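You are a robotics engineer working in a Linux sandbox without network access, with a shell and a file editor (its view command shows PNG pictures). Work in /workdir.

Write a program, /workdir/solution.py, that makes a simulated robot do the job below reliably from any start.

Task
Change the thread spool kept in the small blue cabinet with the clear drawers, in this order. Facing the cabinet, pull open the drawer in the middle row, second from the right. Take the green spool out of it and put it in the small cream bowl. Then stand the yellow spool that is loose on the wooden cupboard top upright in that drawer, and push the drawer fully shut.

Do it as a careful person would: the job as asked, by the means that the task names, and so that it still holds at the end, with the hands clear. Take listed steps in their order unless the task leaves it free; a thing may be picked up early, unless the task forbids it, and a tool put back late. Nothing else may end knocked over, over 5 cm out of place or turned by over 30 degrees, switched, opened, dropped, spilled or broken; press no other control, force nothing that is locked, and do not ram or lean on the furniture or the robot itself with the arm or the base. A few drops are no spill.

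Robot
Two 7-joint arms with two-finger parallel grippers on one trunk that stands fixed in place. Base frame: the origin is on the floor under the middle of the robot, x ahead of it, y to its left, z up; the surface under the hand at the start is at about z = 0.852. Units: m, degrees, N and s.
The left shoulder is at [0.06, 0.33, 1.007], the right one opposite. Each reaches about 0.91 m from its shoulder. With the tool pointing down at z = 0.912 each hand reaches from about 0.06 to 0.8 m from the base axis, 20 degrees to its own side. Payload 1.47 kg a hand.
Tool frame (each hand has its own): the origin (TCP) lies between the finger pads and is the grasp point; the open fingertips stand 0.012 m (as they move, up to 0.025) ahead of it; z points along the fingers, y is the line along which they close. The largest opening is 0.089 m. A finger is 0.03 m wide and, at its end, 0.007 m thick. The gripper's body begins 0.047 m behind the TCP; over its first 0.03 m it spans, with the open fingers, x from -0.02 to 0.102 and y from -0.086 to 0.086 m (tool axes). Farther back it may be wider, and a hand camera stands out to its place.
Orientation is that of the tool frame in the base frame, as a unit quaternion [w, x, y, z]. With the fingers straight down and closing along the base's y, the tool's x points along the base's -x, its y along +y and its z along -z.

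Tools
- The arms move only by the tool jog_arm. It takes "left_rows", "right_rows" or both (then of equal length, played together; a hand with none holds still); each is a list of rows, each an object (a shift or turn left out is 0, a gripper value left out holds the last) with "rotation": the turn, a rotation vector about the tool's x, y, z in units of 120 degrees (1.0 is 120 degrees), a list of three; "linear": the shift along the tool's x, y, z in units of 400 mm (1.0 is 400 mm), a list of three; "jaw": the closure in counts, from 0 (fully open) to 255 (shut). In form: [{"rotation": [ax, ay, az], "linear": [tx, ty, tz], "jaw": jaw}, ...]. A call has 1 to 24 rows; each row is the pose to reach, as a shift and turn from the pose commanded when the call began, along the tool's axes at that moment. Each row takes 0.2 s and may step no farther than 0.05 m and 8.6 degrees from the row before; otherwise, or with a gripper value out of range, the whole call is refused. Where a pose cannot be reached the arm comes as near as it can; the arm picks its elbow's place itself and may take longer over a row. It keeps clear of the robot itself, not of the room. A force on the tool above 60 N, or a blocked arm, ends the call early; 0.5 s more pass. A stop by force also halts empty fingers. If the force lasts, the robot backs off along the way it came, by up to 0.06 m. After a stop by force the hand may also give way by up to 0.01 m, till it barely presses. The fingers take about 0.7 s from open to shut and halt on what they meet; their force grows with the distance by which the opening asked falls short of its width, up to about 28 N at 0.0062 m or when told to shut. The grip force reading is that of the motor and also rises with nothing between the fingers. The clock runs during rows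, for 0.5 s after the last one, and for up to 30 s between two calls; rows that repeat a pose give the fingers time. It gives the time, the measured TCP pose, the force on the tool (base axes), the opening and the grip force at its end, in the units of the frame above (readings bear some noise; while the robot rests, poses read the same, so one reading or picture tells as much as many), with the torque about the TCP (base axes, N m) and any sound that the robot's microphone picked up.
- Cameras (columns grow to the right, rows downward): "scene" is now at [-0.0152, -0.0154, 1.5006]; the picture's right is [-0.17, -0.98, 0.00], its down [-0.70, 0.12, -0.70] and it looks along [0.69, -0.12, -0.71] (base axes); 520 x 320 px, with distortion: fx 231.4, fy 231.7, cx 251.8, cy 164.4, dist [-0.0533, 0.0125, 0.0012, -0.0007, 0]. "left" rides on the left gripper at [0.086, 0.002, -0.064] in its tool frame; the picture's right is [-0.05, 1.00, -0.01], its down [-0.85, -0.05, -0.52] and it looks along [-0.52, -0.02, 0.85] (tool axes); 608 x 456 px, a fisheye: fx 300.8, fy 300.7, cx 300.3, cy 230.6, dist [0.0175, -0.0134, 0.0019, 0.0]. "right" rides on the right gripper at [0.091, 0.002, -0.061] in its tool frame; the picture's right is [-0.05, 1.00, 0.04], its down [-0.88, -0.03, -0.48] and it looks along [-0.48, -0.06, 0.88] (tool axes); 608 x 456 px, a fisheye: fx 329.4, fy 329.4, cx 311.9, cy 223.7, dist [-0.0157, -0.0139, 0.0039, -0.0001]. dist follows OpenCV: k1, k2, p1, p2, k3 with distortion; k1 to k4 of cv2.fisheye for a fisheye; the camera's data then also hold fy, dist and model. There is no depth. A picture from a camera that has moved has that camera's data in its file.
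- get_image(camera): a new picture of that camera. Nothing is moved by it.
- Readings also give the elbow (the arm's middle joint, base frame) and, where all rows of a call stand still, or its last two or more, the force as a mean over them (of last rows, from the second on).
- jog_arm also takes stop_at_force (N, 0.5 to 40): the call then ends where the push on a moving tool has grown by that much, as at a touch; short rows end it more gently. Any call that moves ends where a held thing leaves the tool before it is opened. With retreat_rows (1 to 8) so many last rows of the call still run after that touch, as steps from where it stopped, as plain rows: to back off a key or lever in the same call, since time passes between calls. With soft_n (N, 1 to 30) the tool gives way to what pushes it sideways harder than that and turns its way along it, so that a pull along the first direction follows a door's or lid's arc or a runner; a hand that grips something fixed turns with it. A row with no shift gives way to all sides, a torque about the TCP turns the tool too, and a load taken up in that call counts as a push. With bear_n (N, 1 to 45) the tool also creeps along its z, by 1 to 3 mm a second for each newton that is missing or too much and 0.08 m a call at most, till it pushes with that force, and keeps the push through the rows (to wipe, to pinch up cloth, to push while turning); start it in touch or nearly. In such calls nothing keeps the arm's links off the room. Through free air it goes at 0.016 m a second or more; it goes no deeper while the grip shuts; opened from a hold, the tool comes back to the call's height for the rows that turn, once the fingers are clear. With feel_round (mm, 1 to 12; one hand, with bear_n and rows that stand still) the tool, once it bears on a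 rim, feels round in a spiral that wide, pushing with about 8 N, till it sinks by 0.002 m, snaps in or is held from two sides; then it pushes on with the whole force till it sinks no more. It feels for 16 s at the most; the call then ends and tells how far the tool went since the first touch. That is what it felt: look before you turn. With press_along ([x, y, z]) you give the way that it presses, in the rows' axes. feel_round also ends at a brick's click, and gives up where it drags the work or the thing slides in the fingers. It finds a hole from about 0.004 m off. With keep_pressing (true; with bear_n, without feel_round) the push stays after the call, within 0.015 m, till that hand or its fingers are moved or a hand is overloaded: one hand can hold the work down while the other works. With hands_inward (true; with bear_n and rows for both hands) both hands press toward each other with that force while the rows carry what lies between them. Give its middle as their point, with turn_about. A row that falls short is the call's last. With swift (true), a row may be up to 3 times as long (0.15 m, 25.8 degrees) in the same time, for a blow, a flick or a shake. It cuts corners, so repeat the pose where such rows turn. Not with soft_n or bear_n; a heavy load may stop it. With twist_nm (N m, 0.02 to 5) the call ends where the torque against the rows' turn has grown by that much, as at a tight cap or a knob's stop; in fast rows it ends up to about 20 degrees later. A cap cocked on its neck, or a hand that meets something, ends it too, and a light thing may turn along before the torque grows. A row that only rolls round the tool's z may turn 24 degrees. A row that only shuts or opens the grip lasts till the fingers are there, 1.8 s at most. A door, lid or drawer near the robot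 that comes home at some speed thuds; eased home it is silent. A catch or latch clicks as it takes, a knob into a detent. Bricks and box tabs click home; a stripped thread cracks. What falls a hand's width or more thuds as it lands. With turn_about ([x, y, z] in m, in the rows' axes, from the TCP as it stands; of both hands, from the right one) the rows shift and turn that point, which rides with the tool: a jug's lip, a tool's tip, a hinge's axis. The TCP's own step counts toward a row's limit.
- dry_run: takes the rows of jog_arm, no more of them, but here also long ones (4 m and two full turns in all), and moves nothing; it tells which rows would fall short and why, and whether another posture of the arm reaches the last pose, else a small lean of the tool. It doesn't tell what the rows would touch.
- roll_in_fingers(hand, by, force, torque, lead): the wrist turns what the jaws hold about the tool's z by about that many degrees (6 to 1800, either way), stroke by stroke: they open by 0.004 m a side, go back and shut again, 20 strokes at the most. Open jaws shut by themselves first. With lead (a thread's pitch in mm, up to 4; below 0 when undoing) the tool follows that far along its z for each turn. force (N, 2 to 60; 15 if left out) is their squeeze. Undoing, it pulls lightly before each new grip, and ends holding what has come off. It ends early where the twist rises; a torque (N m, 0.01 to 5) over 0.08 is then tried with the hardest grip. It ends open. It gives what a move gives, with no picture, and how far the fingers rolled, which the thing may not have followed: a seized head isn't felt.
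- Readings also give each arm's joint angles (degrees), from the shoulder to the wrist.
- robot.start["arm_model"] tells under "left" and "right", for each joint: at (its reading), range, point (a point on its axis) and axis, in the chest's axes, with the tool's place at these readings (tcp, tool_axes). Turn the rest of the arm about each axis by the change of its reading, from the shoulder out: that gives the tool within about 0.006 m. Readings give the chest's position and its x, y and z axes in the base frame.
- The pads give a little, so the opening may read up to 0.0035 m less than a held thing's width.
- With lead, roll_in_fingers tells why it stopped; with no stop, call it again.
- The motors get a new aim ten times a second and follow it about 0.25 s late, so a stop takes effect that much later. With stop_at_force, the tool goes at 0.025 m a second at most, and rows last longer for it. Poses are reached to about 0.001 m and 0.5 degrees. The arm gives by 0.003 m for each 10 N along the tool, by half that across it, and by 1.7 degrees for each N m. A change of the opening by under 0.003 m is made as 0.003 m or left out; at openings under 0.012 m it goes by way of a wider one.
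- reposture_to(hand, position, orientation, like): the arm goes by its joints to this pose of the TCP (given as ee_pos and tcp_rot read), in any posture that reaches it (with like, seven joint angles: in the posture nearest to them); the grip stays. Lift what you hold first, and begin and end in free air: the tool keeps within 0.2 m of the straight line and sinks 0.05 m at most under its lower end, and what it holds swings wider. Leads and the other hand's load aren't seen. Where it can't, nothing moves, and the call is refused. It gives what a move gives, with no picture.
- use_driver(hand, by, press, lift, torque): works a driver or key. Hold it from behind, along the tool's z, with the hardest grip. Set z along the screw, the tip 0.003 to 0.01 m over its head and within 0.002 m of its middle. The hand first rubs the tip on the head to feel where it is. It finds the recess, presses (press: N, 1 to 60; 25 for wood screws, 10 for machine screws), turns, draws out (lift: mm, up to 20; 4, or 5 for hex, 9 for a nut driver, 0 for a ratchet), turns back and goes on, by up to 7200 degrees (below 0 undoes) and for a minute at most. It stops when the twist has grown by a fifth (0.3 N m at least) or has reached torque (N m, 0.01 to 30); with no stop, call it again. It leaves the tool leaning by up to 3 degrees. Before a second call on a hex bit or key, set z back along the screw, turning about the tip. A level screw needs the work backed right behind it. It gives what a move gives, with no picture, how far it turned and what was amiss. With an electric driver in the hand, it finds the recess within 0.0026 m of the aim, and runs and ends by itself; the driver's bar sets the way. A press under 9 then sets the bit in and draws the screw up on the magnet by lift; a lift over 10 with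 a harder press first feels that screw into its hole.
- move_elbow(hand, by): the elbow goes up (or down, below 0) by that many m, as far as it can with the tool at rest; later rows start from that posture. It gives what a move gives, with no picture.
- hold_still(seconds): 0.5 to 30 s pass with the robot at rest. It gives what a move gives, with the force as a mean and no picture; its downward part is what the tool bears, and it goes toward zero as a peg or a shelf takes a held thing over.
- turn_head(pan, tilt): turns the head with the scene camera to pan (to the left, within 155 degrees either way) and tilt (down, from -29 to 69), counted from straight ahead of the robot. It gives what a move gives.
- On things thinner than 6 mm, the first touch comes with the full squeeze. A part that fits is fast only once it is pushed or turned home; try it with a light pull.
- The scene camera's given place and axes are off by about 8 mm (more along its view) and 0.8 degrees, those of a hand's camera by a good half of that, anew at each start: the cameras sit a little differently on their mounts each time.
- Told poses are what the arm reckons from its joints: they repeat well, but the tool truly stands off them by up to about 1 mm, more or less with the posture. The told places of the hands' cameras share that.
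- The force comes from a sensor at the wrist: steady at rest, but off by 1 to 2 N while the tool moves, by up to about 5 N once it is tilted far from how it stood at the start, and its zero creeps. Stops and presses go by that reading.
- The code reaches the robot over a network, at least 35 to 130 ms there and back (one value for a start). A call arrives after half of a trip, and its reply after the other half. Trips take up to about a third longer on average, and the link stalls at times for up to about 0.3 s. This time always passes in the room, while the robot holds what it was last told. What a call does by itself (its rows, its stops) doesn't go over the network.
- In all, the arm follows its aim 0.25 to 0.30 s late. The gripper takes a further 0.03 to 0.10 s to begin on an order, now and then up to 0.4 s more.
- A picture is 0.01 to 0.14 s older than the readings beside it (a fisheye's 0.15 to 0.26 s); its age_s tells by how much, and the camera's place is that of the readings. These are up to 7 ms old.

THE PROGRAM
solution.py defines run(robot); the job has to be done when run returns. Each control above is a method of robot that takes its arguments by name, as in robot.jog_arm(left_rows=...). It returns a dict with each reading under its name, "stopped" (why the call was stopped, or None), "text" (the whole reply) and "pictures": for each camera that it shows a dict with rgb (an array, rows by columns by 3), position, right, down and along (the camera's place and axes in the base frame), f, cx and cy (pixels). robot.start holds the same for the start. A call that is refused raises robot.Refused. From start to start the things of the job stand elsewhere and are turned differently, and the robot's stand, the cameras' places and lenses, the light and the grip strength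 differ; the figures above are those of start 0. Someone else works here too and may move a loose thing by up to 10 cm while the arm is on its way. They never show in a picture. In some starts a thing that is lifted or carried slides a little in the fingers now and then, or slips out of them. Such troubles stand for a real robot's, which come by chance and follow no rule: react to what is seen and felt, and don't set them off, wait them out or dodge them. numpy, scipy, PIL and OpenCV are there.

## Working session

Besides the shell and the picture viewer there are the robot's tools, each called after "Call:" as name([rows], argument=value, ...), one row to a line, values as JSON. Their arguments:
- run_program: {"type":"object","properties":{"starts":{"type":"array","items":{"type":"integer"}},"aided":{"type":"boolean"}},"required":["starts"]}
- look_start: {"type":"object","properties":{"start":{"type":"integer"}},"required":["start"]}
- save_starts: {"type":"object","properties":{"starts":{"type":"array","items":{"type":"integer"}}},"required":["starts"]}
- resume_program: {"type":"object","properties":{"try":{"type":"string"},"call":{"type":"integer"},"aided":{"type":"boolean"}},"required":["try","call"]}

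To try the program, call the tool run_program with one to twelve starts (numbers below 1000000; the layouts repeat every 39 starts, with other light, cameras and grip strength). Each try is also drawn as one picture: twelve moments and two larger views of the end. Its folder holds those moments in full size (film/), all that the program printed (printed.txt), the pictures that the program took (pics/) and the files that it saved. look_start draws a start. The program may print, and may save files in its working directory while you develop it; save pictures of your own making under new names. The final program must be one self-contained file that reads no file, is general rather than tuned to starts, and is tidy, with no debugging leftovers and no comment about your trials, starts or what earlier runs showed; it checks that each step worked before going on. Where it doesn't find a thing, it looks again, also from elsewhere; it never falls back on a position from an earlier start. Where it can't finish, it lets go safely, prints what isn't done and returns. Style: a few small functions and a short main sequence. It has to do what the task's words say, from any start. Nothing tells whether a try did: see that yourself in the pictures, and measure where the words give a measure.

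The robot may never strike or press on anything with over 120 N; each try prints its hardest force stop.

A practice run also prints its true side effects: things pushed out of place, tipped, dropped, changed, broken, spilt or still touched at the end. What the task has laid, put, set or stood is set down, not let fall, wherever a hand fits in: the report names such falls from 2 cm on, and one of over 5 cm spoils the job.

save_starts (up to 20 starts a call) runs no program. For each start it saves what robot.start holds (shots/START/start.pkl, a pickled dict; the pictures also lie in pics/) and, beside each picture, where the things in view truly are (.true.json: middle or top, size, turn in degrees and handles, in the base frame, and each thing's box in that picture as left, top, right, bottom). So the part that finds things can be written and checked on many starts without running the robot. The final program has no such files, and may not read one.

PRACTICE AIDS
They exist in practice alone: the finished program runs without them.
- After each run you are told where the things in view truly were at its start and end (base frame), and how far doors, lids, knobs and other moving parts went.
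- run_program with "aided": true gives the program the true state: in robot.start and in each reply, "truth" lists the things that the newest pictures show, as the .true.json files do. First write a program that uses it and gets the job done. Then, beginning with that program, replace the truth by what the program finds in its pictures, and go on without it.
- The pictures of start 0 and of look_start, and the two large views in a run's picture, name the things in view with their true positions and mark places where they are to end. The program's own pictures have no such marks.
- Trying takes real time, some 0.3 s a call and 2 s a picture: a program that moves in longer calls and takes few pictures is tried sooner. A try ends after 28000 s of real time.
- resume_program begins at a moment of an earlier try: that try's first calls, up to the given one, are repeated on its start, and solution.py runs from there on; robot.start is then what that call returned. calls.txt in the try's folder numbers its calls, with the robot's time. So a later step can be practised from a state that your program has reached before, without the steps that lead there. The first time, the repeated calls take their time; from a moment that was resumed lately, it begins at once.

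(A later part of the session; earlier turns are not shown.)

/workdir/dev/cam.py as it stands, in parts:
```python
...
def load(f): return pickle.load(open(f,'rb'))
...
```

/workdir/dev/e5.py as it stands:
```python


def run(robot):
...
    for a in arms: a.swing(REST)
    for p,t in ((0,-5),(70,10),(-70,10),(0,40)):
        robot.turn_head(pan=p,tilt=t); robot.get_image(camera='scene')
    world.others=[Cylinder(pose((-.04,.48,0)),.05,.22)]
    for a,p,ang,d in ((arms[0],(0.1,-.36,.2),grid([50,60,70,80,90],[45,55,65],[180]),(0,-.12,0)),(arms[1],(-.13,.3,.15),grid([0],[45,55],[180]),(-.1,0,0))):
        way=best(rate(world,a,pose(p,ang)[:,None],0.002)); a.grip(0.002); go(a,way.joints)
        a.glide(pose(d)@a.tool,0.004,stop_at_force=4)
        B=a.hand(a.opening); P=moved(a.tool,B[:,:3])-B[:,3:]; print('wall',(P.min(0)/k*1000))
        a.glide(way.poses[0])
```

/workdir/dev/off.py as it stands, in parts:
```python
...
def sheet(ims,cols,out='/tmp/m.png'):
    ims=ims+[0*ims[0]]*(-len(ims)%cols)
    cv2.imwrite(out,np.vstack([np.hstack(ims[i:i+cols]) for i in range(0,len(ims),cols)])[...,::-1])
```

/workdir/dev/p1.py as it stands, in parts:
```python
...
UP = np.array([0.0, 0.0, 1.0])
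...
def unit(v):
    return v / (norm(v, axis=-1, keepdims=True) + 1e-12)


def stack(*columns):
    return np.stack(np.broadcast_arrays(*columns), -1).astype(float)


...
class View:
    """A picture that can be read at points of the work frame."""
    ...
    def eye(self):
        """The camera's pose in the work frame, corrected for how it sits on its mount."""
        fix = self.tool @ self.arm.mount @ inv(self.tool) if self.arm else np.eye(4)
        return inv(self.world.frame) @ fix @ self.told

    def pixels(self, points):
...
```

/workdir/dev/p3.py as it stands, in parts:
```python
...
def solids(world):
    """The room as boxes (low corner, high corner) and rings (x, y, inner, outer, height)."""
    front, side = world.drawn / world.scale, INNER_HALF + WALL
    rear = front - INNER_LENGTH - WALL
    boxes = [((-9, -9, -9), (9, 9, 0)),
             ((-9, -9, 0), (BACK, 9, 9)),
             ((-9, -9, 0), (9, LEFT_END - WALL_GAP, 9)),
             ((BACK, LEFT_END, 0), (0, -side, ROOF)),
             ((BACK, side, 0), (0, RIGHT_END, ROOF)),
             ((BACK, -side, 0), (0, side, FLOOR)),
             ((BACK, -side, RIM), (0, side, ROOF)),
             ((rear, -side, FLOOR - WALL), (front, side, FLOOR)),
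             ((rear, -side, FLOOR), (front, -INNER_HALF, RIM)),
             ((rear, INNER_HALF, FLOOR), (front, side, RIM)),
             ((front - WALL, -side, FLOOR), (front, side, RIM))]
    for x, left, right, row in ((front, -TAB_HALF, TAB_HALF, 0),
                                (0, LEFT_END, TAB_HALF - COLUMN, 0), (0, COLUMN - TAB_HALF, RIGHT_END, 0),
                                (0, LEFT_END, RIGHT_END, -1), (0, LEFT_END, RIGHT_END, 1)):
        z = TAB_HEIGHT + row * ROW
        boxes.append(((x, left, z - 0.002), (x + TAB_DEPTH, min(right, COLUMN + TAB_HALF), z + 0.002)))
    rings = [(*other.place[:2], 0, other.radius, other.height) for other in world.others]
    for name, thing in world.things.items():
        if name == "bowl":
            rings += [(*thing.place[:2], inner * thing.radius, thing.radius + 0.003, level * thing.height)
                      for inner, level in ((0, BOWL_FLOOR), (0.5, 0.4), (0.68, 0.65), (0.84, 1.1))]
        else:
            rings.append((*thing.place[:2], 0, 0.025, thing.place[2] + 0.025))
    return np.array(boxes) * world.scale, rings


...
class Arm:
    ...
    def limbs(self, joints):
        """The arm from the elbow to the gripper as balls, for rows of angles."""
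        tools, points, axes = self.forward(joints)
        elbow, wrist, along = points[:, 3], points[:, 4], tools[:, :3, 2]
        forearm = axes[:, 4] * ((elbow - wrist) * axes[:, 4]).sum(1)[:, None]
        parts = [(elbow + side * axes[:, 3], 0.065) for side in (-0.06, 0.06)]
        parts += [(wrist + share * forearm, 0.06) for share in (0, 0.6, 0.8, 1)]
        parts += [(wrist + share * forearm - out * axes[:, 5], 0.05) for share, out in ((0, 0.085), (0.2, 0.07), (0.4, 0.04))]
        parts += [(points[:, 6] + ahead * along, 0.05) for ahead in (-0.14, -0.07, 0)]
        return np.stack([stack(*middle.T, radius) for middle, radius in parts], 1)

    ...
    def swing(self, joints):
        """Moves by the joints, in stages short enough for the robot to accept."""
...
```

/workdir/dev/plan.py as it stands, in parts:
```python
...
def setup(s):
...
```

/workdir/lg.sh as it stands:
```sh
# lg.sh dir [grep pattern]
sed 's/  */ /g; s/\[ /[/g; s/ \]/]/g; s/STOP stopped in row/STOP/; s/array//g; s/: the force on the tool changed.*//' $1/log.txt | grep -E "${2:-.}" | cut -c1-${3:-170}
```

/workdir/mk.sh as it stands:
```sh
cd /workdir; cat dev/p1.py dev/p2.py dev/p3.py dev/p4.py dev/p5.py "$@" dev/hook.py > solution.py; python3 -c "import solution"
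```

Call:
run_program(starts=[1], aided=true)

```text
start 1: the program crashed; ended at 22 s after 15 calls; force stops 0; side effects: none; picture: runs/010_start1/film.png
truly, at the start (base frame, m): middle third trimmings cabinet drawer middle [0.615, 0.112, 0.847], slid to 0.0 (shut 0.0, open 0.117); small bowl middle [0.472, 0.297, 0.78], turned 153.0 degrees; thread spool middle [0.362, 0.044, 0.78], turned 10.0 degrees; button middle [0.599, 0.023, 0.898], turned -115.0 degrees; top right trimmings cabinet drawer middle [0.617, 0.016, 0.91], slid to 0.0 (shut 0.0, open 0.117); dial middle [0.456, -0.1, 0.804], turned to 0.0 degrees (shut 0.0, open 355.0); button middle [0.576, 0.1, 0.898], turned 112.0 degrees; button middle [0.595, 0.005, 0.835], turned -68.0 degrees; button middle [0.583, 0.038, 0.835], turned -76.0 degrees; middle right trimmings cabinet drawer middle [0.617, 0.016, 0.847], slid to 0.0 (shut 0.0, open 0.117); drying timer middle [0.456, -0.1, 0.775], turned -89.0 degrees; top third trimmings cabinet drawer middle [0.615, 0.112, 0.91], slid to 0.0 (shut 0.0, open 0.117); button middle [0.564, 0.313, 0.898], turned -89.0 degrees; button middle [0.58, 0.011, 0.771], turned -15.0 degrees; bottom right trimmings cabinet drawer middle [0.617, 0.016, 0.783], slid to 0.0 (shut 0.0, open 0.117); button middle [0.597, 0.217, 0.898], turned 35.0 degrees
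truly, at the end (base frame, m): middle third trimmings cabinet drawer middle [0.615, 0.112, 0.847], slid to 0.0 (shut 0.0, open 0.117); small bowl middle [0.472, 0.297, 0.78], turned 153.0 degrees; thread spool middle [0.362, 0.044, 0.78], turned 10.0 degrees; button middle [0.564, 0.313, 0.898], turned -89.0 degrees; top left trimmings cabinet drawer middle [0.61, 0.303, 0.91], slid to 0.0 (shut 0.0, open 0.117); middle left trimmings cabinet drawer middle [0.61, 0.303, 0.847], slid to 0.0 (shut 0.0, open 0.117); bottom left trimmings cabinet drawer middle [0.61, 0.303, 0.783], slid to -0.0 (shut 0.0, open 0.117); button middle [0.597, 0.217, 0.898], turned 35.0 degrees; top second trimmings cabinet drawer middle [0.612, 0.208, 0.91], slid to 0.0 (shut 0.0, open 0.117); middle second trimmings cabinet drawer middle [0.612, 0.208, 0.847], slid to 0.0 (shut 0.0, open 0.117); bottom second trimmings cabinet drawer middle [0.612, 0.208, 0.783], slid to 0.0 (shut 0.0, open 0.117); button middle [0.576, 0.1, 0.898], turned 112.0 degrees; top third trimmings cabinet drawer middle [0.615, 0.112, 0.91], slid to 0.0 (shut 0.0, open 0.117); water bottle cap middle [0.594, -0.367, 0.943], turned -89.0 degrees; bottom third trimmings cabinet drawer middle [0.615, 0.112, 0.783], slid to 0.0 (shut 0.0, open 0.117)
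truly, parts that move: middle third trimmings cabinet drawer slides from 0 (shut) to 117 (open) mm: 0 at the start, 0 to 0 on the way, 0 at the end; top right trimmings cabinet drawer slides from 0 (shut) to 117 (open) mm: 0 at the start, 0 to 0 on the way, 0 at the end; dial turns from 0 (shut) to 355 (open) degrees: 0 at the start, 0 to 0 on the way, 0 at the end; middle right trimmings cabinet drawer slides from 0 (shut) to 117 (open) mm: 0 at the start, 0 to 0 on the way, 0 at the end; top third trimmings cabinet drawer slides from 0 (shut) to 117 (open) mm: 0 at the start, 0 to 0 on the way, 0 at the end; bottom right trimmings cabinet drawer slides from 0 (shut) to 117 (open) mm: 0 at the start, 0 to 0 on the way, 0 at the end; top second trimmings cabinet drawer slides from 0 (shut) to 117 (open) mm: 0 at the start, 0 to 0 on the way, 0 at the end; bottom third trimmings cabinet drawer slides from 0 (shut) to 117 (open) mm: 0 at the start, 0 to 0 on the way, 0 at the end
wall [  54.8 -474.7  185.3]
cpu 0 calls 15
Traceback (most recent call last):
  File "solution.py", line 1020, in run
    try: _run(SPY)
         ~~~~^^^^^
  File "solution.py", line 960, in run
    way=best(rate(world,a,pose(p,ang)[:,None],0.002)); a.grip(0.002); go(a,way.joints)
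                                                                           ^^^^^^^^^^
AttributeError: 'NoneType' object has no attribute 'joints'
```

```bash
cd /workdir && sh lg.sh runs/010_start1 jog | tail -3; sed -i 's/(-.13,.3,.15),grid(\[0\],\[45,55\],\[180\]),(-.1,0,0)/(-.11,.3,.15),grid([0,15],[25,35,45],[180]),(-.1,0,0)/; s/(arms\[0\],(0.1,-.36,.2),grid(\[50,60,70,80,90\],\[45,55,65\],\[180\]),(0,-.12,0)),//; s/(-.1,0,0))):/(-.1,0,0)),):/; /turn_head/d; /for p,t in/d; /a.swing(REST)/d' dev/e5.py; sh mk.sh dev/e5.py
cat > /tmp/t8.py <<'E'
exec(open('/workdir/dev/plan.py').read())
w,arms,_=setup(1); ims=[]
for f in sorted(glob.glob('runs/010_start1/snap*')):
    p=pickle.load(open(f,'rb')); v=View(p['pic'],w); im=cv2.resize(p['pic']['rgb'],None,fx=1.4,fy=1.4)
    for a in arms:
        for b in a.limbs(np.array([p['st'][a.name+'_joint angles']]))[0]:
            d=unit(b[:3]-v.eye[:3,3]); e=unit(np.cross(d,UP)); g=np.cross(d,e); t=np.linspace(0,6.3,30)
            if d@v.eye[:3,2]>.55: cv2.polylines(im,[np.int32(1.4*stack(*v.pixels(b[:3]+b[3]*(np.outer(np.cos(t),e)+np.outer(np.sin(t),g)))))],0,(255,0,0))
    ims.append(im)
sheet(ims,2)
E
python3 /tmp/t8.py
```

```text
13 19.0 jog l 4 [99.6 -394.3 200.1] [90 45] F [0.4 1.6 0.] op 1.6 q[-2 -11 -1 138 -52 63 -62] STOP 9 (left hand)
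14 20.0 jog l [100.4 -360. 199.8] [90 45] F [-0.3 0.6 -0.2] op 1.6 q[0 -11 2 138 -50 66 -60] 
15 22.3 jog r j249 [231.1 436.1 502.] [-22 19] F [-0.1 0.2 -0.2] op 1.2 q[3 -44 -1 109 -1 95 -158] 
```

View /tmp/m.png

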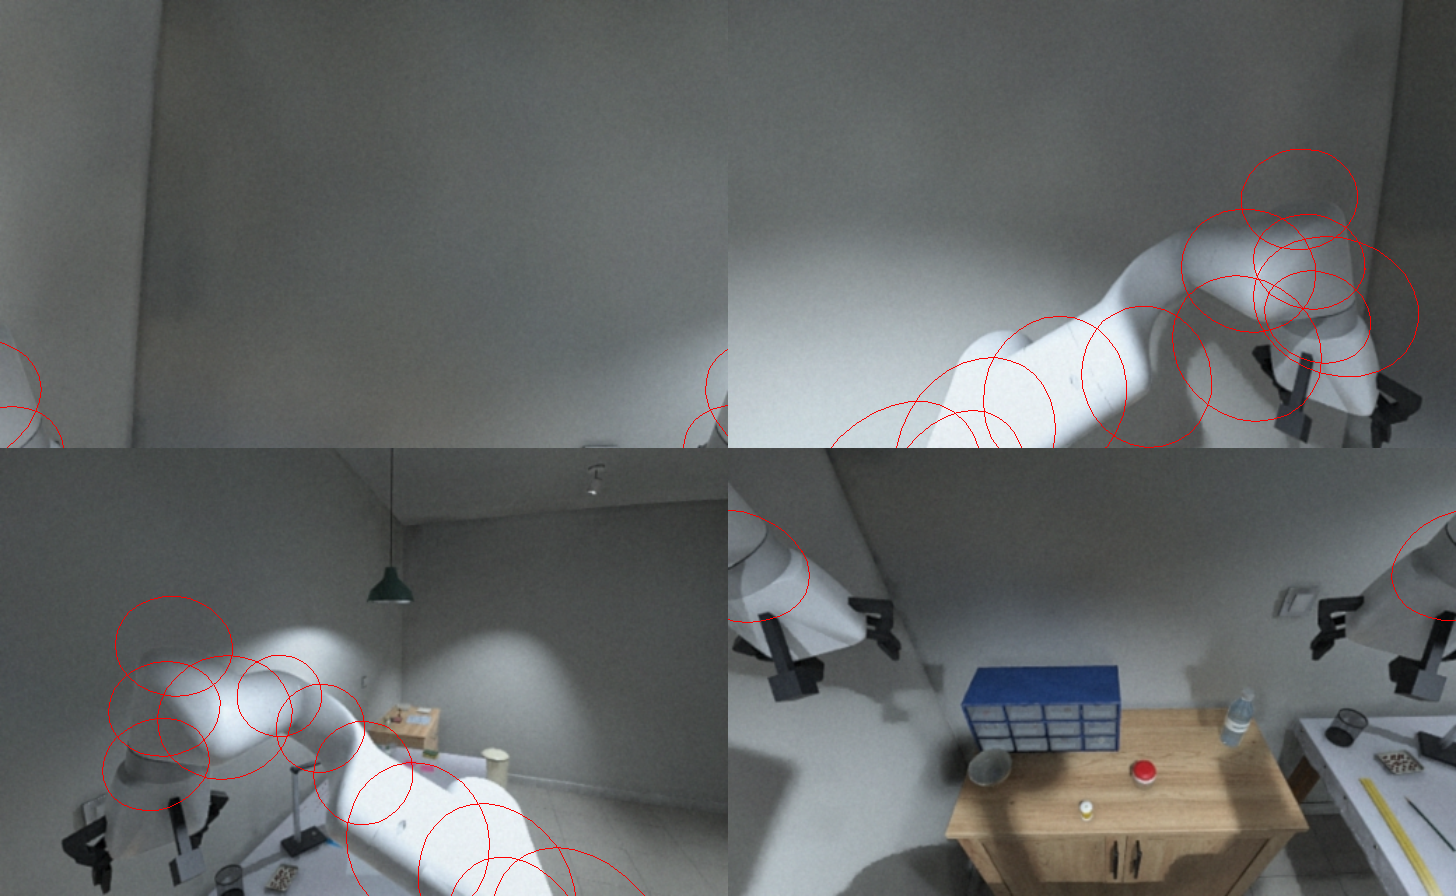

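Call:
resume_program(try="010_start1", call=15)

```text
start 1: the program crashed; ended at 22 s after 0 calls; force stops 0; side effects: none; picture: runs/011_start1/film.png
truly, at the start (base frame, m): middle third trimmings cabinet drawer middle [0.615, 0.112, 0.847], slid to 0.0 (shut 0.0, open 0.117); small bowl middle [0.472, 0.297, 0.78], turned 153.0 degrees; thread spool middle [0.362, 0.044, 0.78], turned 10.0 degrees; button middle [0.599, 0.023, 0.898], turned -115.0 degrees; top right trimmings cabinet drawer middle [0.617, 0.016, 0.91], slid to 0.0 (shut 0.0, open 0.117); dial middle [0.456, -0.1, 0.804], turned to 0.0 degrees (shut 0.0, open 355.0); button middle [0.576, 0.1, 0.898], turned 112.0 degrees; button middle [0.595, 0.005, 0.835], turned -68.0 degrees; button middle [0.583, 0.038, 0.835], turned -76.0 degrees; middle right trimmings cabinet drawer middle [0.617, 0.016, 0.847], slid to 0.0 (shut 0.0, open 0.117); drying timer middle [0.456, -0.1, 0.775], turned -89.0 degrees; top third trimmings cabinet drawer middle [0.615, 0.112, 0.91], slid to 0.0 (shut 0.0, open 0.117); button middle [0.564, 0.313, 0.898], turned -89.0 degrees; button middle [0.58, 0.011, 0.771], turned -15.0 degrees; bottom right trimmings cabinet drawer middle [0.617, 0.016, 0.783], slid to 0.0 (shut 0.0, open 0.117); button middle [0.597, 0.217, 0.898], turned 35.0 degrees
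truly, at the end (base frame, m): middle third trimmings cabinet drawer middle [0.615, 0.112, 0.847], slid to 0.0 (shut 0.0, open 0.117); small bowl middle [0.472, 0.297, 0.78], turned 153.0 degrees; thread spool middle [0.362, 0.044, 0.78], turned 10.0 degrees; button middle [0.564, 0.313, 0.898], turned -89.0 degrees; top left trimmings cabinet drawer middle [0.61, 0.303, 0.91], slid to 0.0 (shut 0.0, open 0.117); middle left trimmings cabinet drawer middle [0.61, 0.303, 0.847], slid to 0.0 (shut 0.0, open 0.117); bottom left trimmings cabinet drawer middle [0.61, 0.303, 0.783], slid to -0.0 (shut 0.0, open 0.117); button middle [0.597, 0.217, 0.898], turned 35.0 degrees; top second trimmings cabinet drawer middle [0.612, 0.208, 0.91], slid to 0.0 (shut 0.0, open 0.117); middle second trimmings cabinet drawer middle [0.612, 0.208, 0.847], slid to 0.0 (shut 0.0, open 0.117); bottom second trimmings cabinet drawer middle [0.612, 0.208, 0.783], slid to 0.0 (shut 0.0, open 0.117); button middle [0.576, 0.1, 0.898], turned 112.0 degrees; top third trimmings cabinet drawer middle [0.615, 0.112, 0.91], slid to 0.0 (shut 0.0, open 0.117); water bottle cap middle [0.594, -0.367, 0.943], turned -89.0 degrees; bottom third trimmings cabinet drawer middle [0.615, 0.112, 0.783], slid to 0.0 (shut 0.0, open 0.117)
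truly, parts that move: middle third trimmings cabinet drawer slides from 0 (shut) to 117 (open) mm: 0 at the start, 0 to 0 on the way, 0 at the end; top right trimmings cabinet drawer slides from 0 (shut) to 117 (open) mm: 0 at the start, 0 to 0 on the way, 0 at the end; dial turns from 0 (shut) to 355 (open) degrees: 0 at the start, 0 to 0 on the way, 0 at the end; middle right trimmings cabinet drawer slides from 0 (shut) to 117 (open) mm: 0 at the start, 0 to 0 on the way, 0 at the end; top third trimmings cabinet drawer slides from 0 (shut) to 117 (open) mm: 0 at the start, 0 to 0 on the way, 0 at the end; bottom right trimmings cabinet drawer slides from 0 (shut) to 117 (open) mm: 0 at the start, 0 to 0 on the way, 0 at the end; top second trimmings cabinet drawer slides from 0 (shut) to 117 (open) mm: 0 at the start, 0 to 0 on the way, 0 at the end; bottom third trimmings cabinet drawer slides from 0 (shut) to 117 (open) mm: 0 at the start, 0 to 0 on the way, 0 at the end
cpu 0 calls 0
Traceback (most recent call last):
  File "solution.py", line 1017, in run
    try: _run(SPY)
         ~~~~^^^^^
  File "solution.py", line 954, in run
    world,arms=wake(robot); world.frame=pose([0.5450543735546569, 0.11014756849635139, 0.7586137882754962],(181.21405048074527,0,0)); world.scale=k=0.8876919929997954
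               ~~~~^^^^^^^
  File "solution.py", line 995, in g
    r=f(*a,**k); after(r,*a); return r
  File "solution.py", line 940, in wake
    left, right = arms = [Arm(robot, name, state, world) for name in ("left", "right")]
                          ~~~^^^^^^^^^^^^^^^^^^^^^^^^^^^
  File "solution.py", line 484, in __init__
    self.told_eye = inv(self.tool) @ View(robot.start["pictures"][name], world).eye
                                          ~~~~~~~~~~~~~~~~~~~~~~~^^^^^^
KeyError: 'left'
```

```bash
cd /workdir && python3 - <<'E'
s=open('dev/p3.py').read()
s=s.replace("        parts = [(elbow + side","        outward = -axes[:, 5] * self.model[\"axis\"][0, 2]\n        parts = [(elbow + side").replace("forearm - out * axes[:, 5]","forearm + out * outward").replace("(-0.14, -0.07, 0)","(-0.115, -0.06, 0)")
open('dev/p3.py','w').write(s)
s=open('dev/e5.py').read()
s=s.replace("    world.others","    for a in arms: a.swing(REST)\n    world.others")
open('dev/e5.py','w').write(s)
E
sh mk.sh dev/e5.py
```

```text
(no output)
```

Call:
run_program(starts=[1], aided=true)

```text
start 1: the program ran to its end; ended at 14 s after 7 calls; force stops 0; side effects: none; picture: runs/012_start1/film.png
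truly, at the start (base frame, m): middle third trimmings cabinet drawer middle [0.615, 0.112, 0.847], slid to 0.0 (shut 0.0, open 0.117); small bowl middle [0.472, 0.297, 0.78], turned 153.0 degrees; thread spool middle [0.362, 0.044, 0.78], turned 10.0 degrees; button middle [0.599, 0.023, 0.898], turned -115.0 degrees; top right trimmings cabinet drawer middle [0.617, 0.016, 0.91], slid to 0.0 (shut 0.0, open 0.117); dial middle [0.456, -0.1, 0.804], turned to 0.0 degrees (shut 0.0, open 355.0); button middle [0.576, 0.1, 0.898], turned 112.0 degrees; button middle [0.595, 0.005, 0.835], turned -68.0 degrees; button middle [0.583, 0.038, 0.835], turned -76.0 degrees; middle right trimmings cabinet drawer middle [0.617, 0.016, 0.847], slid to 0.0 (shut 0.0, open 0.117); drying timer middle [0.456, -0.1, 0.775], turned -89.0 degrees; top third trimmings cabinet drawer middle [0.615, 0.112, 0.91], slid to 0.0 (shut 0.0, open 0.117); button middle [0.564, 0.313, 0.898], turned -89.0 degrees; button middle [0.58, 0.011, 0.771], turned -15.0 degrees; bottom right trimmings cabinet drawer middle [0.617, 0.016, 0.783], slid to 0.0 (shut 0.0, open 0.117); button middle [0.597, 0.217, 0.898], turned 35.0 degrees
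truly, at the end (base frame, m): middle third trimmings cabinet drawer middle [0.615, 0.112, 0.847], slid to 0.0 (shut 0.0, open 0.117); small bowl middle [0.472, 0.297, 0.78], turned 153.0 degrees; thread spool middle [0.362, 0.044, 0.78], turned 10.0 degrees; water bottle cap middle [0.594, -0.367, 0.943], turned -89.0 degrees; water bottle middle [0.594, -0.367, 0.853], turned -89.0 degrees; top right trimmings cabinet drawer middle [0.617, 0.016, 0.91], slid to 0.0 (shut 0.0, open 0.117); middle right trimmings cabinet drawer middle [0.617, 0.016, 0.847], slid to 0.0 (shut 0.0, open 0.117); bottom right trimmings cabinet drawer middle [0.617, 0.016, 0.783], slid to 0.0 (shut 0.0, open 0.117); dial middle [0.456, -0.1, 0.804], turned to 0.0 degrees (shut 0.0, open 355.0); button middle [0.58, 0.011, 0.771], turned -15.0 degrees; drying timer middle [0.456, -0.1, 0.775], turned -89.0 degrees; button middle [0.576, 0.1, 0.898], turned 112.0 degrees; top third trimmings cabinet drawer middle [0.615, 0.112, 0.91], slid to 0.0 (shut 0.0, open 0.117); bottom third trimmings cabinet drawer middle [0.615, 0.112, 0.783], slid to 0.0 (shut 0.0, open 0.117); top second trimmings cabinet drawer middle [0.612, 0.208, 0.91], slid to 0.0 (shut 0.0, open 0.117); middle second trimmings cabinet drawer middle [0.612, 0.208, 0.847], slid to 0.0 (shut 0.0, open 0.117)
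truly, parts that move: middle third trimmings cabinet drawer slides from 0 (shut) to 117 (open) mm: 0 at the start, 0 to 0 on the way, 0 at the end; top right trimmings cabinet drawer slides from 0 (shut) to 117 (open) mm: 0 at the start, 0 to 0 on the way, 0 at the end; dial turns from 0 (shut) to 355 (open) degrees: 0 at the start, 0 to 0 on the way, 0 at the end; middle right trimmings cabinet drawer slides from 0 (shut) to 117 (open) mm: 0 at the start, 0 to 0 on the way, 0 at the end; top third trimmings cabinet drawer slides from 0 (shut) to 117 (open) mm: 0 at the start, 0 to 0 on the way, 0 at the end; bottom right trimmings cabinet drawer slides from 0 (shut) to 117 (open) mm: 0 at the start, 0 to 0 on the way, 0 at the end; top second trimmings cabinet drawer slides from 0 (shut) to 117 (open) mm: 0 at the start, 0 to 0 on the way, 0 at the end; bottom third trimmings cabinet drawer slides from 0 (shut) to 117 (open) mm: 0 at the start, 0 to 0 on the way, 0 at the end
wall [-211.5  281.3  136.7]
cpu 0 calls 7
```

```bash
cd /workdir && for d in runs/008_start14 runs/009_start{2,16,33,35}; do echo $d; sh lg.sh $d "^# (cab|others|drawer)" | cut -c3- | head -7 | tr '\n' ';'; echo; sh lg.sh $d "^# see (green|yellow)" | head -7 | sed -E 's/# see //; s/ q / /; s/\] \[[^]]*\] True/]/; s/reen|ellow//' | tr '\n' ';'; echo; done
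```

```text
runs/008_start14
cab None 0.964 err [-6.3 0.8 -4.2];cab 0.99 0.968 err [0.8 0.2 -0.9];cab 1.1 0.97 err [0.6 0.5 -1.9];others [-40.5 523.5 42. 95.] [44.2 363.6 42. 70.] [-103.1 573.3 42. 255.];drawer 0.0 [0.0];
y 10 [65.6 45.2] err [-0.4 0.9 -3.3 -1.9 -1.2] 0;g 1 [76.2 44.7] err [-4.3 0.3 -3.7 -0.1 -2.3] 0;g 1 [80. 41.9] err [-2.4 0.2 -3.2 -0.5 -1.4] 0;g 1 [87.4 69.7] err [-5.6 0.3 -2.8 0.2 -0.5] 0;g 1 [80.1 49.4] err [-0.8 -0.2 -0.1 -1.6 -2.1] 0;y 1 [87.9 56.6] err [-6.2 0.7 -3.7 -0. -1.9] 0;y 1 [88.1 55.9] err [-4.2 -4.3 -3.6 0.5 -1.8] 0;
runs/009_start2
cab None 1.009 err [-11.4 1.3 -4.4];cab 1.14 1.012 err [0.6 0.3 -0.4];cab 0.92 1.011 err [0.9 0.1 -0.5];others [-42.2 546.5 42. 255.] [-101.7 594.9 42. 255.] [102.8 236.9 42. 80.];drawer 25.0 [26.3];
y 10 [61 39] err [-0. -0.9 -1.9 -1.1 -3.6] 0;g 1 [71 41] err [-3.5 -0. -1.6 0.4 -4.2] 0;g 1 [74 44] err [-3.2 -0.4 -1.4 0.5 -4.] 0;g 1 [86 50] err [-3.9 -0.5 -1.1 0.5 -3.3] 0;g 1 [69 42] err [-0. -0.1 -0.5 -1.2 -6.1] 0;y 1 [76 42] err [-2.9 -0.6 -3. 0.2 -5.9] 0;y 1 [86 69] err [-1.1 3.5 -1.2 0.2 -2.2] 0;
runs/009_start16
cab None 1.001 err [-13.2 -1.9 -4.9];cab 0.82 0.995 err [0.6 0.3 0.6];cab 0.88 0.994 err [0.4 -0. 0.9];others [-44.3 541.3 42. 255.] [100. 575.6 42. 70.];drawer 23.0 [25.8];
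y 10 [60 44] err [-3.3 1.5 -1. -1.8 -4.5] 0;g 1 [64 38] err [-2.1 0.3 -0.9 -0.1 -2.6] 0;g 1 [72 34] err [-2.1 -0. -1. -0. -3.] 0;g 1 [87 45] err [-2.7 -0.4 -0. 0. -0.9] 0;g 1 [70 39] err [0.5 -0. 3.4 -1.6 -3.2] 0;y 1 [44 41] err [1.4 7.9 -1.1 -7.9 -4.8] 0;y 1 [11 7] None None;
runs/009_start33
cab None 0.88 err [-7.2 -0.7 -6.4];cab 0.9 0.89 err [0. 0.6 -0.3];cab 0.92 0.887 err [0.3 0.7 -0.];others [-38.9 485.6 42. 255.] [92.6 244.9 42. 75.];drawer 0.0 [0.0];drawer 25.0 [26.4];
y 10 [50 39] err [0.3 0.2 -2. -2.2 -6.3] 0;g 1 [65 42] err [-2.4 0.4 -1.3 0.1 -3.5] 0;g 1 [72 42] err [-1.9 0.2 -1. -0.2 -2.9] 0;g 1 [87 76] err [-4. -1.9 0. 0.1 -0.8] 0;g 1 [75 43] err [-1.2 0.7 -0.8 -1.1 -3.9] 0;g 1 [77 44] err [-0.8 0.8 -0.8 -1.6 -4.] 0;g 1 [82 50] err [-0.8 0.3 -0.3 -1.2 -2.9] 0;
runs/009_start35
cab None 0.991 err [-11. 3.3 -11.2];cab 1.03 0.975 err [1.2 0.6 -0.3];cab 0.97 0.978 err [1. 2. -0.3];others [-40.6 527.2 42. 255.] [100.2 479.5 42. 75.];drawer 0.0 [0.0];
y 10 [55 48] err [0.4 -0.6 -0.3 -2. -1.3] 0;g 1 [75 41] err [-3.2 2.4 -1.4 0.4 -3.4] 0;g 1 [76 43] err [-3. 1.7 -1. 0.4 -2.6] 0;g 1 [77 41] err [-4.2 1.7 -1.1 0.8 -2.8] 0;g 1 [87 46] err [-4.5 1.1 -0.5 0.4 -1.6] 0;g 1 [87 74] err [-5.5 -0.1 -0.3 0.3 -1.2] 0;g 1 [77 49] err [0.8 0.5 1.8 -1.5 -2.7] 0;
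```

```bash
cd /workdir && cat mk.sh lg.sh && wc -l dev/*.py && cat dev/p1.py
```

```text
cd /workdir; cat dev/p1.py dev/p2.py dev/p3.py dev/p4.py dev/p5.py "$@" dev/hook.py > solution.py; python3 -c "import solution"
# lg.sh dir [grep pattern]
sed 's/  */ /g; s/\[ /[/g; s/ \]/]/g; s/STOP stopped in row/STOP/; s/array//g; s/: the force on the tool changed.*//' $1/log.txt | grep -E "${2:-.}" | cut -c1-${3:-170}
   47 dev/base.py
   27 dev/cam.py
   24 dev/e1.py
   35 dev/e2.py
   22 dev/e3.py
   12 dev/e4.py
   11 dev/e5.py
   58 dev/hook.py
   20 dev/kin.py
   11 dev/mont.py
   43 dev/off.py
  298 dev/p1.py
  124 dev/p2.py
  209 dev/p3.py
  163 dev/p4.py
  157 dev/p5.py
   22 dev/plan.py
   12 dev/set.py
   55 dev/vis0.py
 1350 total
"""Change the thread spool in the small blue cabinet.

Everything is planned in the work frame. Its origin is on the cupboard top under the middle of
the wanted drawer's shut front; x points out of the cabinet, y to the right as one faces it.
"""
import itertools
from contextlib import contextmanager
from dataclasses import dataclass, field, replace

import cv2
import numpy as np
from numpy.linalg import inv, norm
from scipy.ndimage import map_coordinates
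from scipy.spatial.distance import cdist
from scipy.spatial.transform import Rotation

# The cabinet's proportions, in m at scale 1. Its place and scale are measured.
COLUMN, ROW = 0.1079, 0.0714
LEFT_END, RIGHT_END, BACK, ROOF = -0.277, 0.169, -0.175, 0.221
TRAVEL, INNER_LENGTH, INNER_HALF, WALL = 0.132, 0.153, 0.0463, 0.004
FLOOR, RIM = 0.0837, 0.139
TAB_HEIGHT, TAB_HALF, TAB_DEPTH = 0.1153, 0.0315, 0.018

CABINET = (BACK, LEFT_END, 0), (0, RIGHT_END, ROOF)
TOP = (BACK, -0.3, -0.001), (0.275, 0.645, 0)  # the cupboard's top
WALL_GAP = 0.19  # the arms go no farther than this past the cabinet's left end
SPOOL_SIZE, THREAD_SHARE = (0.014, 0.044), 0.77  # usual radius and height; the wound part of it
BOWL_FLOOR = 0.22  # the bowl's inner floor as a share of its height

FULL_OPENING = 0.0889
REST = np.array([0.0, -45, 0, 110, 0, 95, -160])  # joint angles: drawn in, high, looking ahead
LEAST_GAP, AMPLE_GAP = 0.002, 0.012
SAFE_HEIGHT = 0.2  # of the tool between places: a held spool clears the open drawer
LOOKOUTS = (0.06, 0, 0.1), (0.15, 0.25, 0), (0.15, -0.18, 0), (-0.08, 0.3, 0), (0.12, 0.5, 0)
AJAR = 0.025  # the drawer is pushed in this far while it is in the way
UP = np.array([0.0, 0.0, 1.0])


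class Setback(Exception):
    """An attempt at a step did not work."""


@dataclass
class Cylinder:
    pose: np.ndarray  # of its middle, with z along its axis
    radius: float
    height: float

    @property
    def place(self):
        return self.pose[:3, 3]

    @property
    def upright(self):
        return abs(self.pose[2, 2]) > 0.9


@dataclass
class World:
    frame: np.ndarray = field(default_factory=lambda: np.eye(4))  # work frame in the base frame
    scale: float = 1.0
    drawn: float = 0.0  # how far the drawer stands out
    things: dict = field(default_factory=dict)  # cylinders named "bowl", "green" and "yellow"
    others: list = field(default_factory=list)  # cylinders round all else to keep clear of


@dataclass
class Way:
    arm: "Arm"
    poses: np.ndarray  # of the tool, joined by straight lines: high up, close by, at the work
    joints: np.ndarray  # at the first pose
    gap: float  # to the nearest thing on the way
    mark: float  # the higher the better; -inf if blocked or out of reach


# ---------------------------------------------------------------- geometry

def unit(v):
    return v / (norm(v, axis=-1, keepdims=True) + 1e-12)


def stack(*columns):
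    return np.stack(np.broadcast_arrays(*columns), -1).astype(float)


def grid(*axes):
    return stack(*np.meshgrid(*axes, indexing="ij")).reshape(-1, len(axes))


def pose(place=(0, 0, 0), angles=(0, 0, 0)):
    """4 x 4 transforms from places and from turns about z, y and x in degrees."""
    place, angles = np.broadcast_arrays(place, angles)
    result = np.tile(np.eye(4), place.shape[:-1] + (1, 1))
    result[..., :3, :3] = Rotation.from_euler("ZYX", np.radians(angles)).as_matrix()
    result[..., :3, 3] = place
    return result


def moved(transform, points):
    return points @ transform[..., :3, :3].swapaxes(-1, -2) + transform[..., None, :3, 3]


def straddle(edges, width, count):
    """Pairs of points on either side of edges that are given as (from, to, across)."""
    return np.concatenate([np.linspace(a, b, count)[:, None] + np.outer([-width, width], across)
                           for a, b, across in edges]).reshape(-1, 3)


def climb(score, seeds, spread, keep=1, rounds=10):
    """Maximises a score of many guesses at once from the best seeds; gives (guess, score)."""
    rng, seeds, found = np.random.default_rng(0), np.atleast_2d(seeds), []
    marks = np.concatenate([score(part) for part in np.array_split(seeds, 1 + len(seeds) // 2000)])
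    for guess in seeds[np.argsort(-marks)[:keep]]:
        shape = np.eye(len(guess))
        for _ in range(rounds):
            steps = rng.multivariate_normal(np.zeros(len(guess)), shape, 128)
            best = steps[np.argsort(-score(guess + steps * spread))[:16]]
            guess = guess + best.mean(0) * spread
            shape = 0.3 * shape + 0.7 * best.T @ best / len(best)
        found.append((guess, score(guess[None])[0]))
    return max(found, key=lambda each: each[1])


def fingertip(opening):
    """How far the fingertips stand ahead of the TCP; the fingers swing on links."""
    return np.sqrt(0.055 ** 2 - (opening / 2 - 0.009) ** 2) - 0.030


# ---------------------------------------------------------------- seeing

class View:
    """A picture that can be read at points of the work frame."""

    def __init__(self, picture, world, arm=None):
        self.picture, self.world, self.arm = picture, world, arm
        self.told = np.eye(4)
        self.told[:3] = stack(*(picture[key] for key in ("right", "down", "along", "position")))
        self.rgb = cv2.GaussianBlur(np.float32(picture["rgb"]), (0, 0), 0.7)
        self.tints = cv2.split(-np.diff(np.log(self.rgb + 10)))  # red over green, green over blue
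        self.hidden = np.zeros(self.rgb.shape[:2], np.uint8)
        if arm:
            self.tool, self.opening = world.frame @ arm.tool, arm.opening
            self.hide_fingers()

    @property
    def eye(self):
        """The camera's pose in the work frame, corrected for how it sits on its mount."""
        fix = self.tool @ self.arm.mount @ inv(self.tool) if self.arm else np.eye(4)
        return inv(self.world.frame) @ fix @ self.told

    def pixels(self, points):
        lens, k = self.picture, self.picture["dist"]
        x, y, z = np.moveaxis(moved(inv(self.eye), points), -1, 0)
        off = np.hypot(x, y) + 1e-9
        if lens["model"] == "fisheye":
            radius, terms = np.arctan2(off, z), [*k[::-1], 1]
        else:
            radius, terms = off / np.maximum(z, 1e-3), [k[4], k[1], k[0], 1]
        gain = radius * np.polyval(terms, np.minimum(radius ** 2, 3)) / off
        return lens["f"] * x * gain + lens["cx"], lens["fy"] * y * gain + lens["cy"]

    def hide_fingers(self):
        """Marks the pixels that the camera's own fingers cover."""
        y, z = self.opening / 2 - 0.002, fingertip(self.opening)
        finger = np.vstack([grid([-0.017, 0.017], [y, y + 0.013], [z + 0.002]),
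                            grid([-0.017, 0.017], [y, y + 0.02], [z - 0.04]),
                            grid([-0.017, 0.017], [y - 0.01, y + 0.05], [z - 0.08])])
        for side in (1, -1):
            corners = moved(inv(self.world.frame) @ self.tool, finger * [1, side, 1])
            hull = cv2.convexHull(np.int32(stack(*self.pixels(corners))))
            cv2.fillConvexPoly(self.hidden, hull, 1)

    def reader(self, image, blur=0.0):
        """A function from points to the image's values there, NaN where they are not seen."""
        image = np.float32(image)
        image = np.where(self.hidden, np.nan, cv2.GaussianBlur(image, (0, 0), blur) if blur else image)
        return lambda points: map_coordinates(image, self.pixels(points)[::-1], order=1, cval=np.nan)

    def colour(self, name, blur=0.0):
        """A reader for how strongly a colour shows."""
        warm, light = self.tints[0] - self.arm.cast[0], self.tints[1] - self.arm.cast[1]
        strength = {"yellow": np.clip(np.minimum(light - 0.45, 2 - 5 * abs(warm - 0.2)) / 0.45, 0, 1),
                    "green": np.tanh(np.maximum(np.minimum(-warm, light), 0) / 0.15),
                    "wood": np.minimum(warm + light - 0.28, 0.55 - warm),
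                    "pale": np.clip((0.33 - abs(warm + light)) / 0.1, -1, 1),
                    "cream": np.log(self.rgb[..., 2] + 10) - abs(warm + light - 0.1)}[name]
        return self.reader(strength, blur)

    def crossings(self, points, low, high):
        """Where sight lines through points enter and leave a box at scale 1; NaN if they miss it."""
        eye = self.eye[:3, 3]
        shares = (np.array([[low], [high]]) * self.world.scale - eye) / (points - eye)
        enter, leave = shares.min(0).max(1), shares.max(0).min(1)
        return eye + np.where(enter < leave, [enter, leave], np.nan)[..., None] * (points - eye)


def contrast(values, soft=1.0):
    """The mean step down from the first to the second of each pair of values."""
    return np.nan_to_num(np.arcsinh((values[..., ::2] - values[..., 1::2]) / soft)).mean(-1)


def finger_outline(opening, width):
    y, z = opening / 2, fingertip(opening)
    one = straddle([((0.015, y + 0.007, z - 0.002), (0.015, y + 0.007, z - 0.012), (0, -1, 0)),
                    ((0.0145, y + 0.003, z), (0.0145, y + 0.006, z), (-0.7, 0, -0.7)),
                    ((-0.011, y, z - 0.001), (0.011, y, z - 0.001), (0, 1, -0.5)),
                    ((-0.014, y, z - 0.004), (-0.014, y, z - 0.03), (0, 1, 0))], width, 8)
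    return np.vstack([one, one * [1, -1, 1]])


def calibrate(arm, views):
    """Finds how a hand's camera is shifted on its mount from where it sees the black fingers."""
    for view in views:
        view.hidden[:] = 0
    for width, spread in ((0.005, 0.007), (0.002, 0.003), (0.0006, 0.001)):
        parts = [(view.reader(view.rgb.max(2), 800 * width), inv(view.world.frame) @ view.tool,
                  finger_outline(view.opening, width)) for view in views]

        def score(shifts):
            return sum(contrast(read(moved(tool, outline - shifts[:, None])), 10)
                       for read, tool, outline in parts)

        arm.mount = pose(climb(score, np.zeros(3), spread)[0]) @ arm.mount
    for view in views:
        view.hide_fingers()


def drawer_outlines(width):
    """Pairs (blue frame, clear front) round the drawers, less the two an open drawer blurs."""
    y, low, high = 0.0492, 0.0785, 0.1385
    one = straddle([((0, -0.04, low), (0, 0.04, low), UP),
                    ((0, -0.04, high), (0, 0.04, high), -UP),
                    ((0, -y, 0.09), (0, -y, 0.13), (0, 1, 0)),
                    ((0, y, 0.09), (0, y, 0.13), (0, -1, 0))], width, 4)
    return np.vstack([one + (-WALL, column * COLUMN, row * ROW)
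                      for column in (-2, -1, 0, 1) for row in (-1, 0, 1) if column or row == 1])


def cabinet_sketch():
    """A few pairs (blue, not blue) that tell the cabinet from afar."""
    pairs = []
    for y in np.arange(-2, 2) * COLUMN:
        pairs += [(-0.03, y, ROOF), (0, y, 0.175), (BACK + 0.03, y, ROOF), (BACK, y, ROOF + 0.04),
                  (0, y, 0.005), (0.04, y, 0)]
        for z in 0.039 + np.arange(3) * ROW:
            pairs += [(0, y - COLUMN / 2, z - ROW / 2), (0, y, z), (0, y + COLUMN / 2, z), (0, y, z)]
    for y, out in ((LEFT_END, -0.04), (RIGHT_END, 0.04)):
        for x, z in ((-0.13, ROOF), (-0.05, ROOF), (0, 0.146), (0, 0.075)):
            pairs += [(x, y - out / (2 if x else 8), z), (x if x else 0.02, y + out, z + 0.02)]
    return np.array(pairs)


def placed(guesses, points):
    """The cabinet's points for guesses of (x, y, z, turn, scale)."""
    frames = pose(guesses[:, :3], stack(guesses[:, 3], 0, 0))
    return moved(frames, points * guesses[:, 4, None, None])


def spot_cabinet(world, views):
    """Sets the work frame roughly, by a search of all the space before the robot."""
    world.frame = np.eye(4)
    masks = [sum(view.tints) < np.median(sum(view.tints)) - 0.38 for view in views]
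    space = grid(np.arange(0.2, 1.3, 0.025), np.arange(-1, 1, 0.025), np.arange(0.8, 1.15, 0.025))
    votes = sum(np.nan_to_num(view.reader(mask, 10)(space)) ** 0.5 for view, mask in zip(views, masks))
    rng, weight = np.random.default_rng(0), np.float64(votes) ** 8 + 1e-12
    middles = space[rng.choice(len(space), 40000, p=weight / weight.sum())]
    facing = np.degrees(np.arctan2(middles[:, 1], middles[:, 0])) + 180
    guess = stack(*middles.T, facing + rng.uniform(-35, 35, 40000), rng.uniform(0.82, 1.1, 40000))
    guess[:, :3] = placed(guess, np.array([[0.05, 0.054, -0.18]]))[:, 0]
    for blur, spread, keep in ((4, 0.015, 12), (1.5, 0.006, 1)):
        readers = [view.reader(mask, blur * (2 if view.arm else 1)) for view, mask in zip(views, masks)]

        def score(guesses, sketch=cabinet_sketch()):
            points = placed(guesses, sketch)
            return sum(contrast(read(points), 0.2) for read in readers)

        guess, _ = climb(score, guess, spread * np.array([1, 1, 1, 300, 2]), keep)
    world.frame, world.scale = pose(guess[:3], (guess[3], 0, 0)), guess[4]


def fit_cabinet(world, views):
    """Refines the work frame, the scale and one hand camera's tilt; tells how well they fit."""
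    tools = [inv(world.frame) @ view.tool for view in views]
    guess = np.array([0, 0, 0, 0, world.scale, 0, 0, 0])
    for width, blur, tilt in ((0.004, 2.0, 0.0), (0.002, 0.8, 0.2), (0.0012, 0.0, 0.1)):
        readers, outlines = [view.reader(-view.rgb[..., 0], blur) for view in views], drawer_outlines(width)

        def score(guesses):
            points, untilt = placed(guesses, outlines), inv(pose(angles=guesses[:, 5:]))
            return np.mean([contrast(read(moved(tool @ untilt @ inv(tool), points)), 15)
                            for read, tool in zip(readers, tools)], 0) - 0.01 * (guesses[:, 5:] ** 2).sum(1)

        guess, fit = climb(score, guess, [width] * 3 + [150 * width, 2 * width] + [tilt] * 3, rounds=16)
    world.frame, world.scale = world.frame @ pose(guess[:3], (guess[3], 0, 0)), guess[4]
    arm, fronts = views[0].arm, drawer_outlines(0.012)[1::2] * world.scale
    arm.mount = pose(angles=guess[5:]) @ arm.mount
    arm.cast = np.nanmedian([[view.reader(tint)(fronts) for tint in view.tints] for view in views], (0, 2))
    return fit
```

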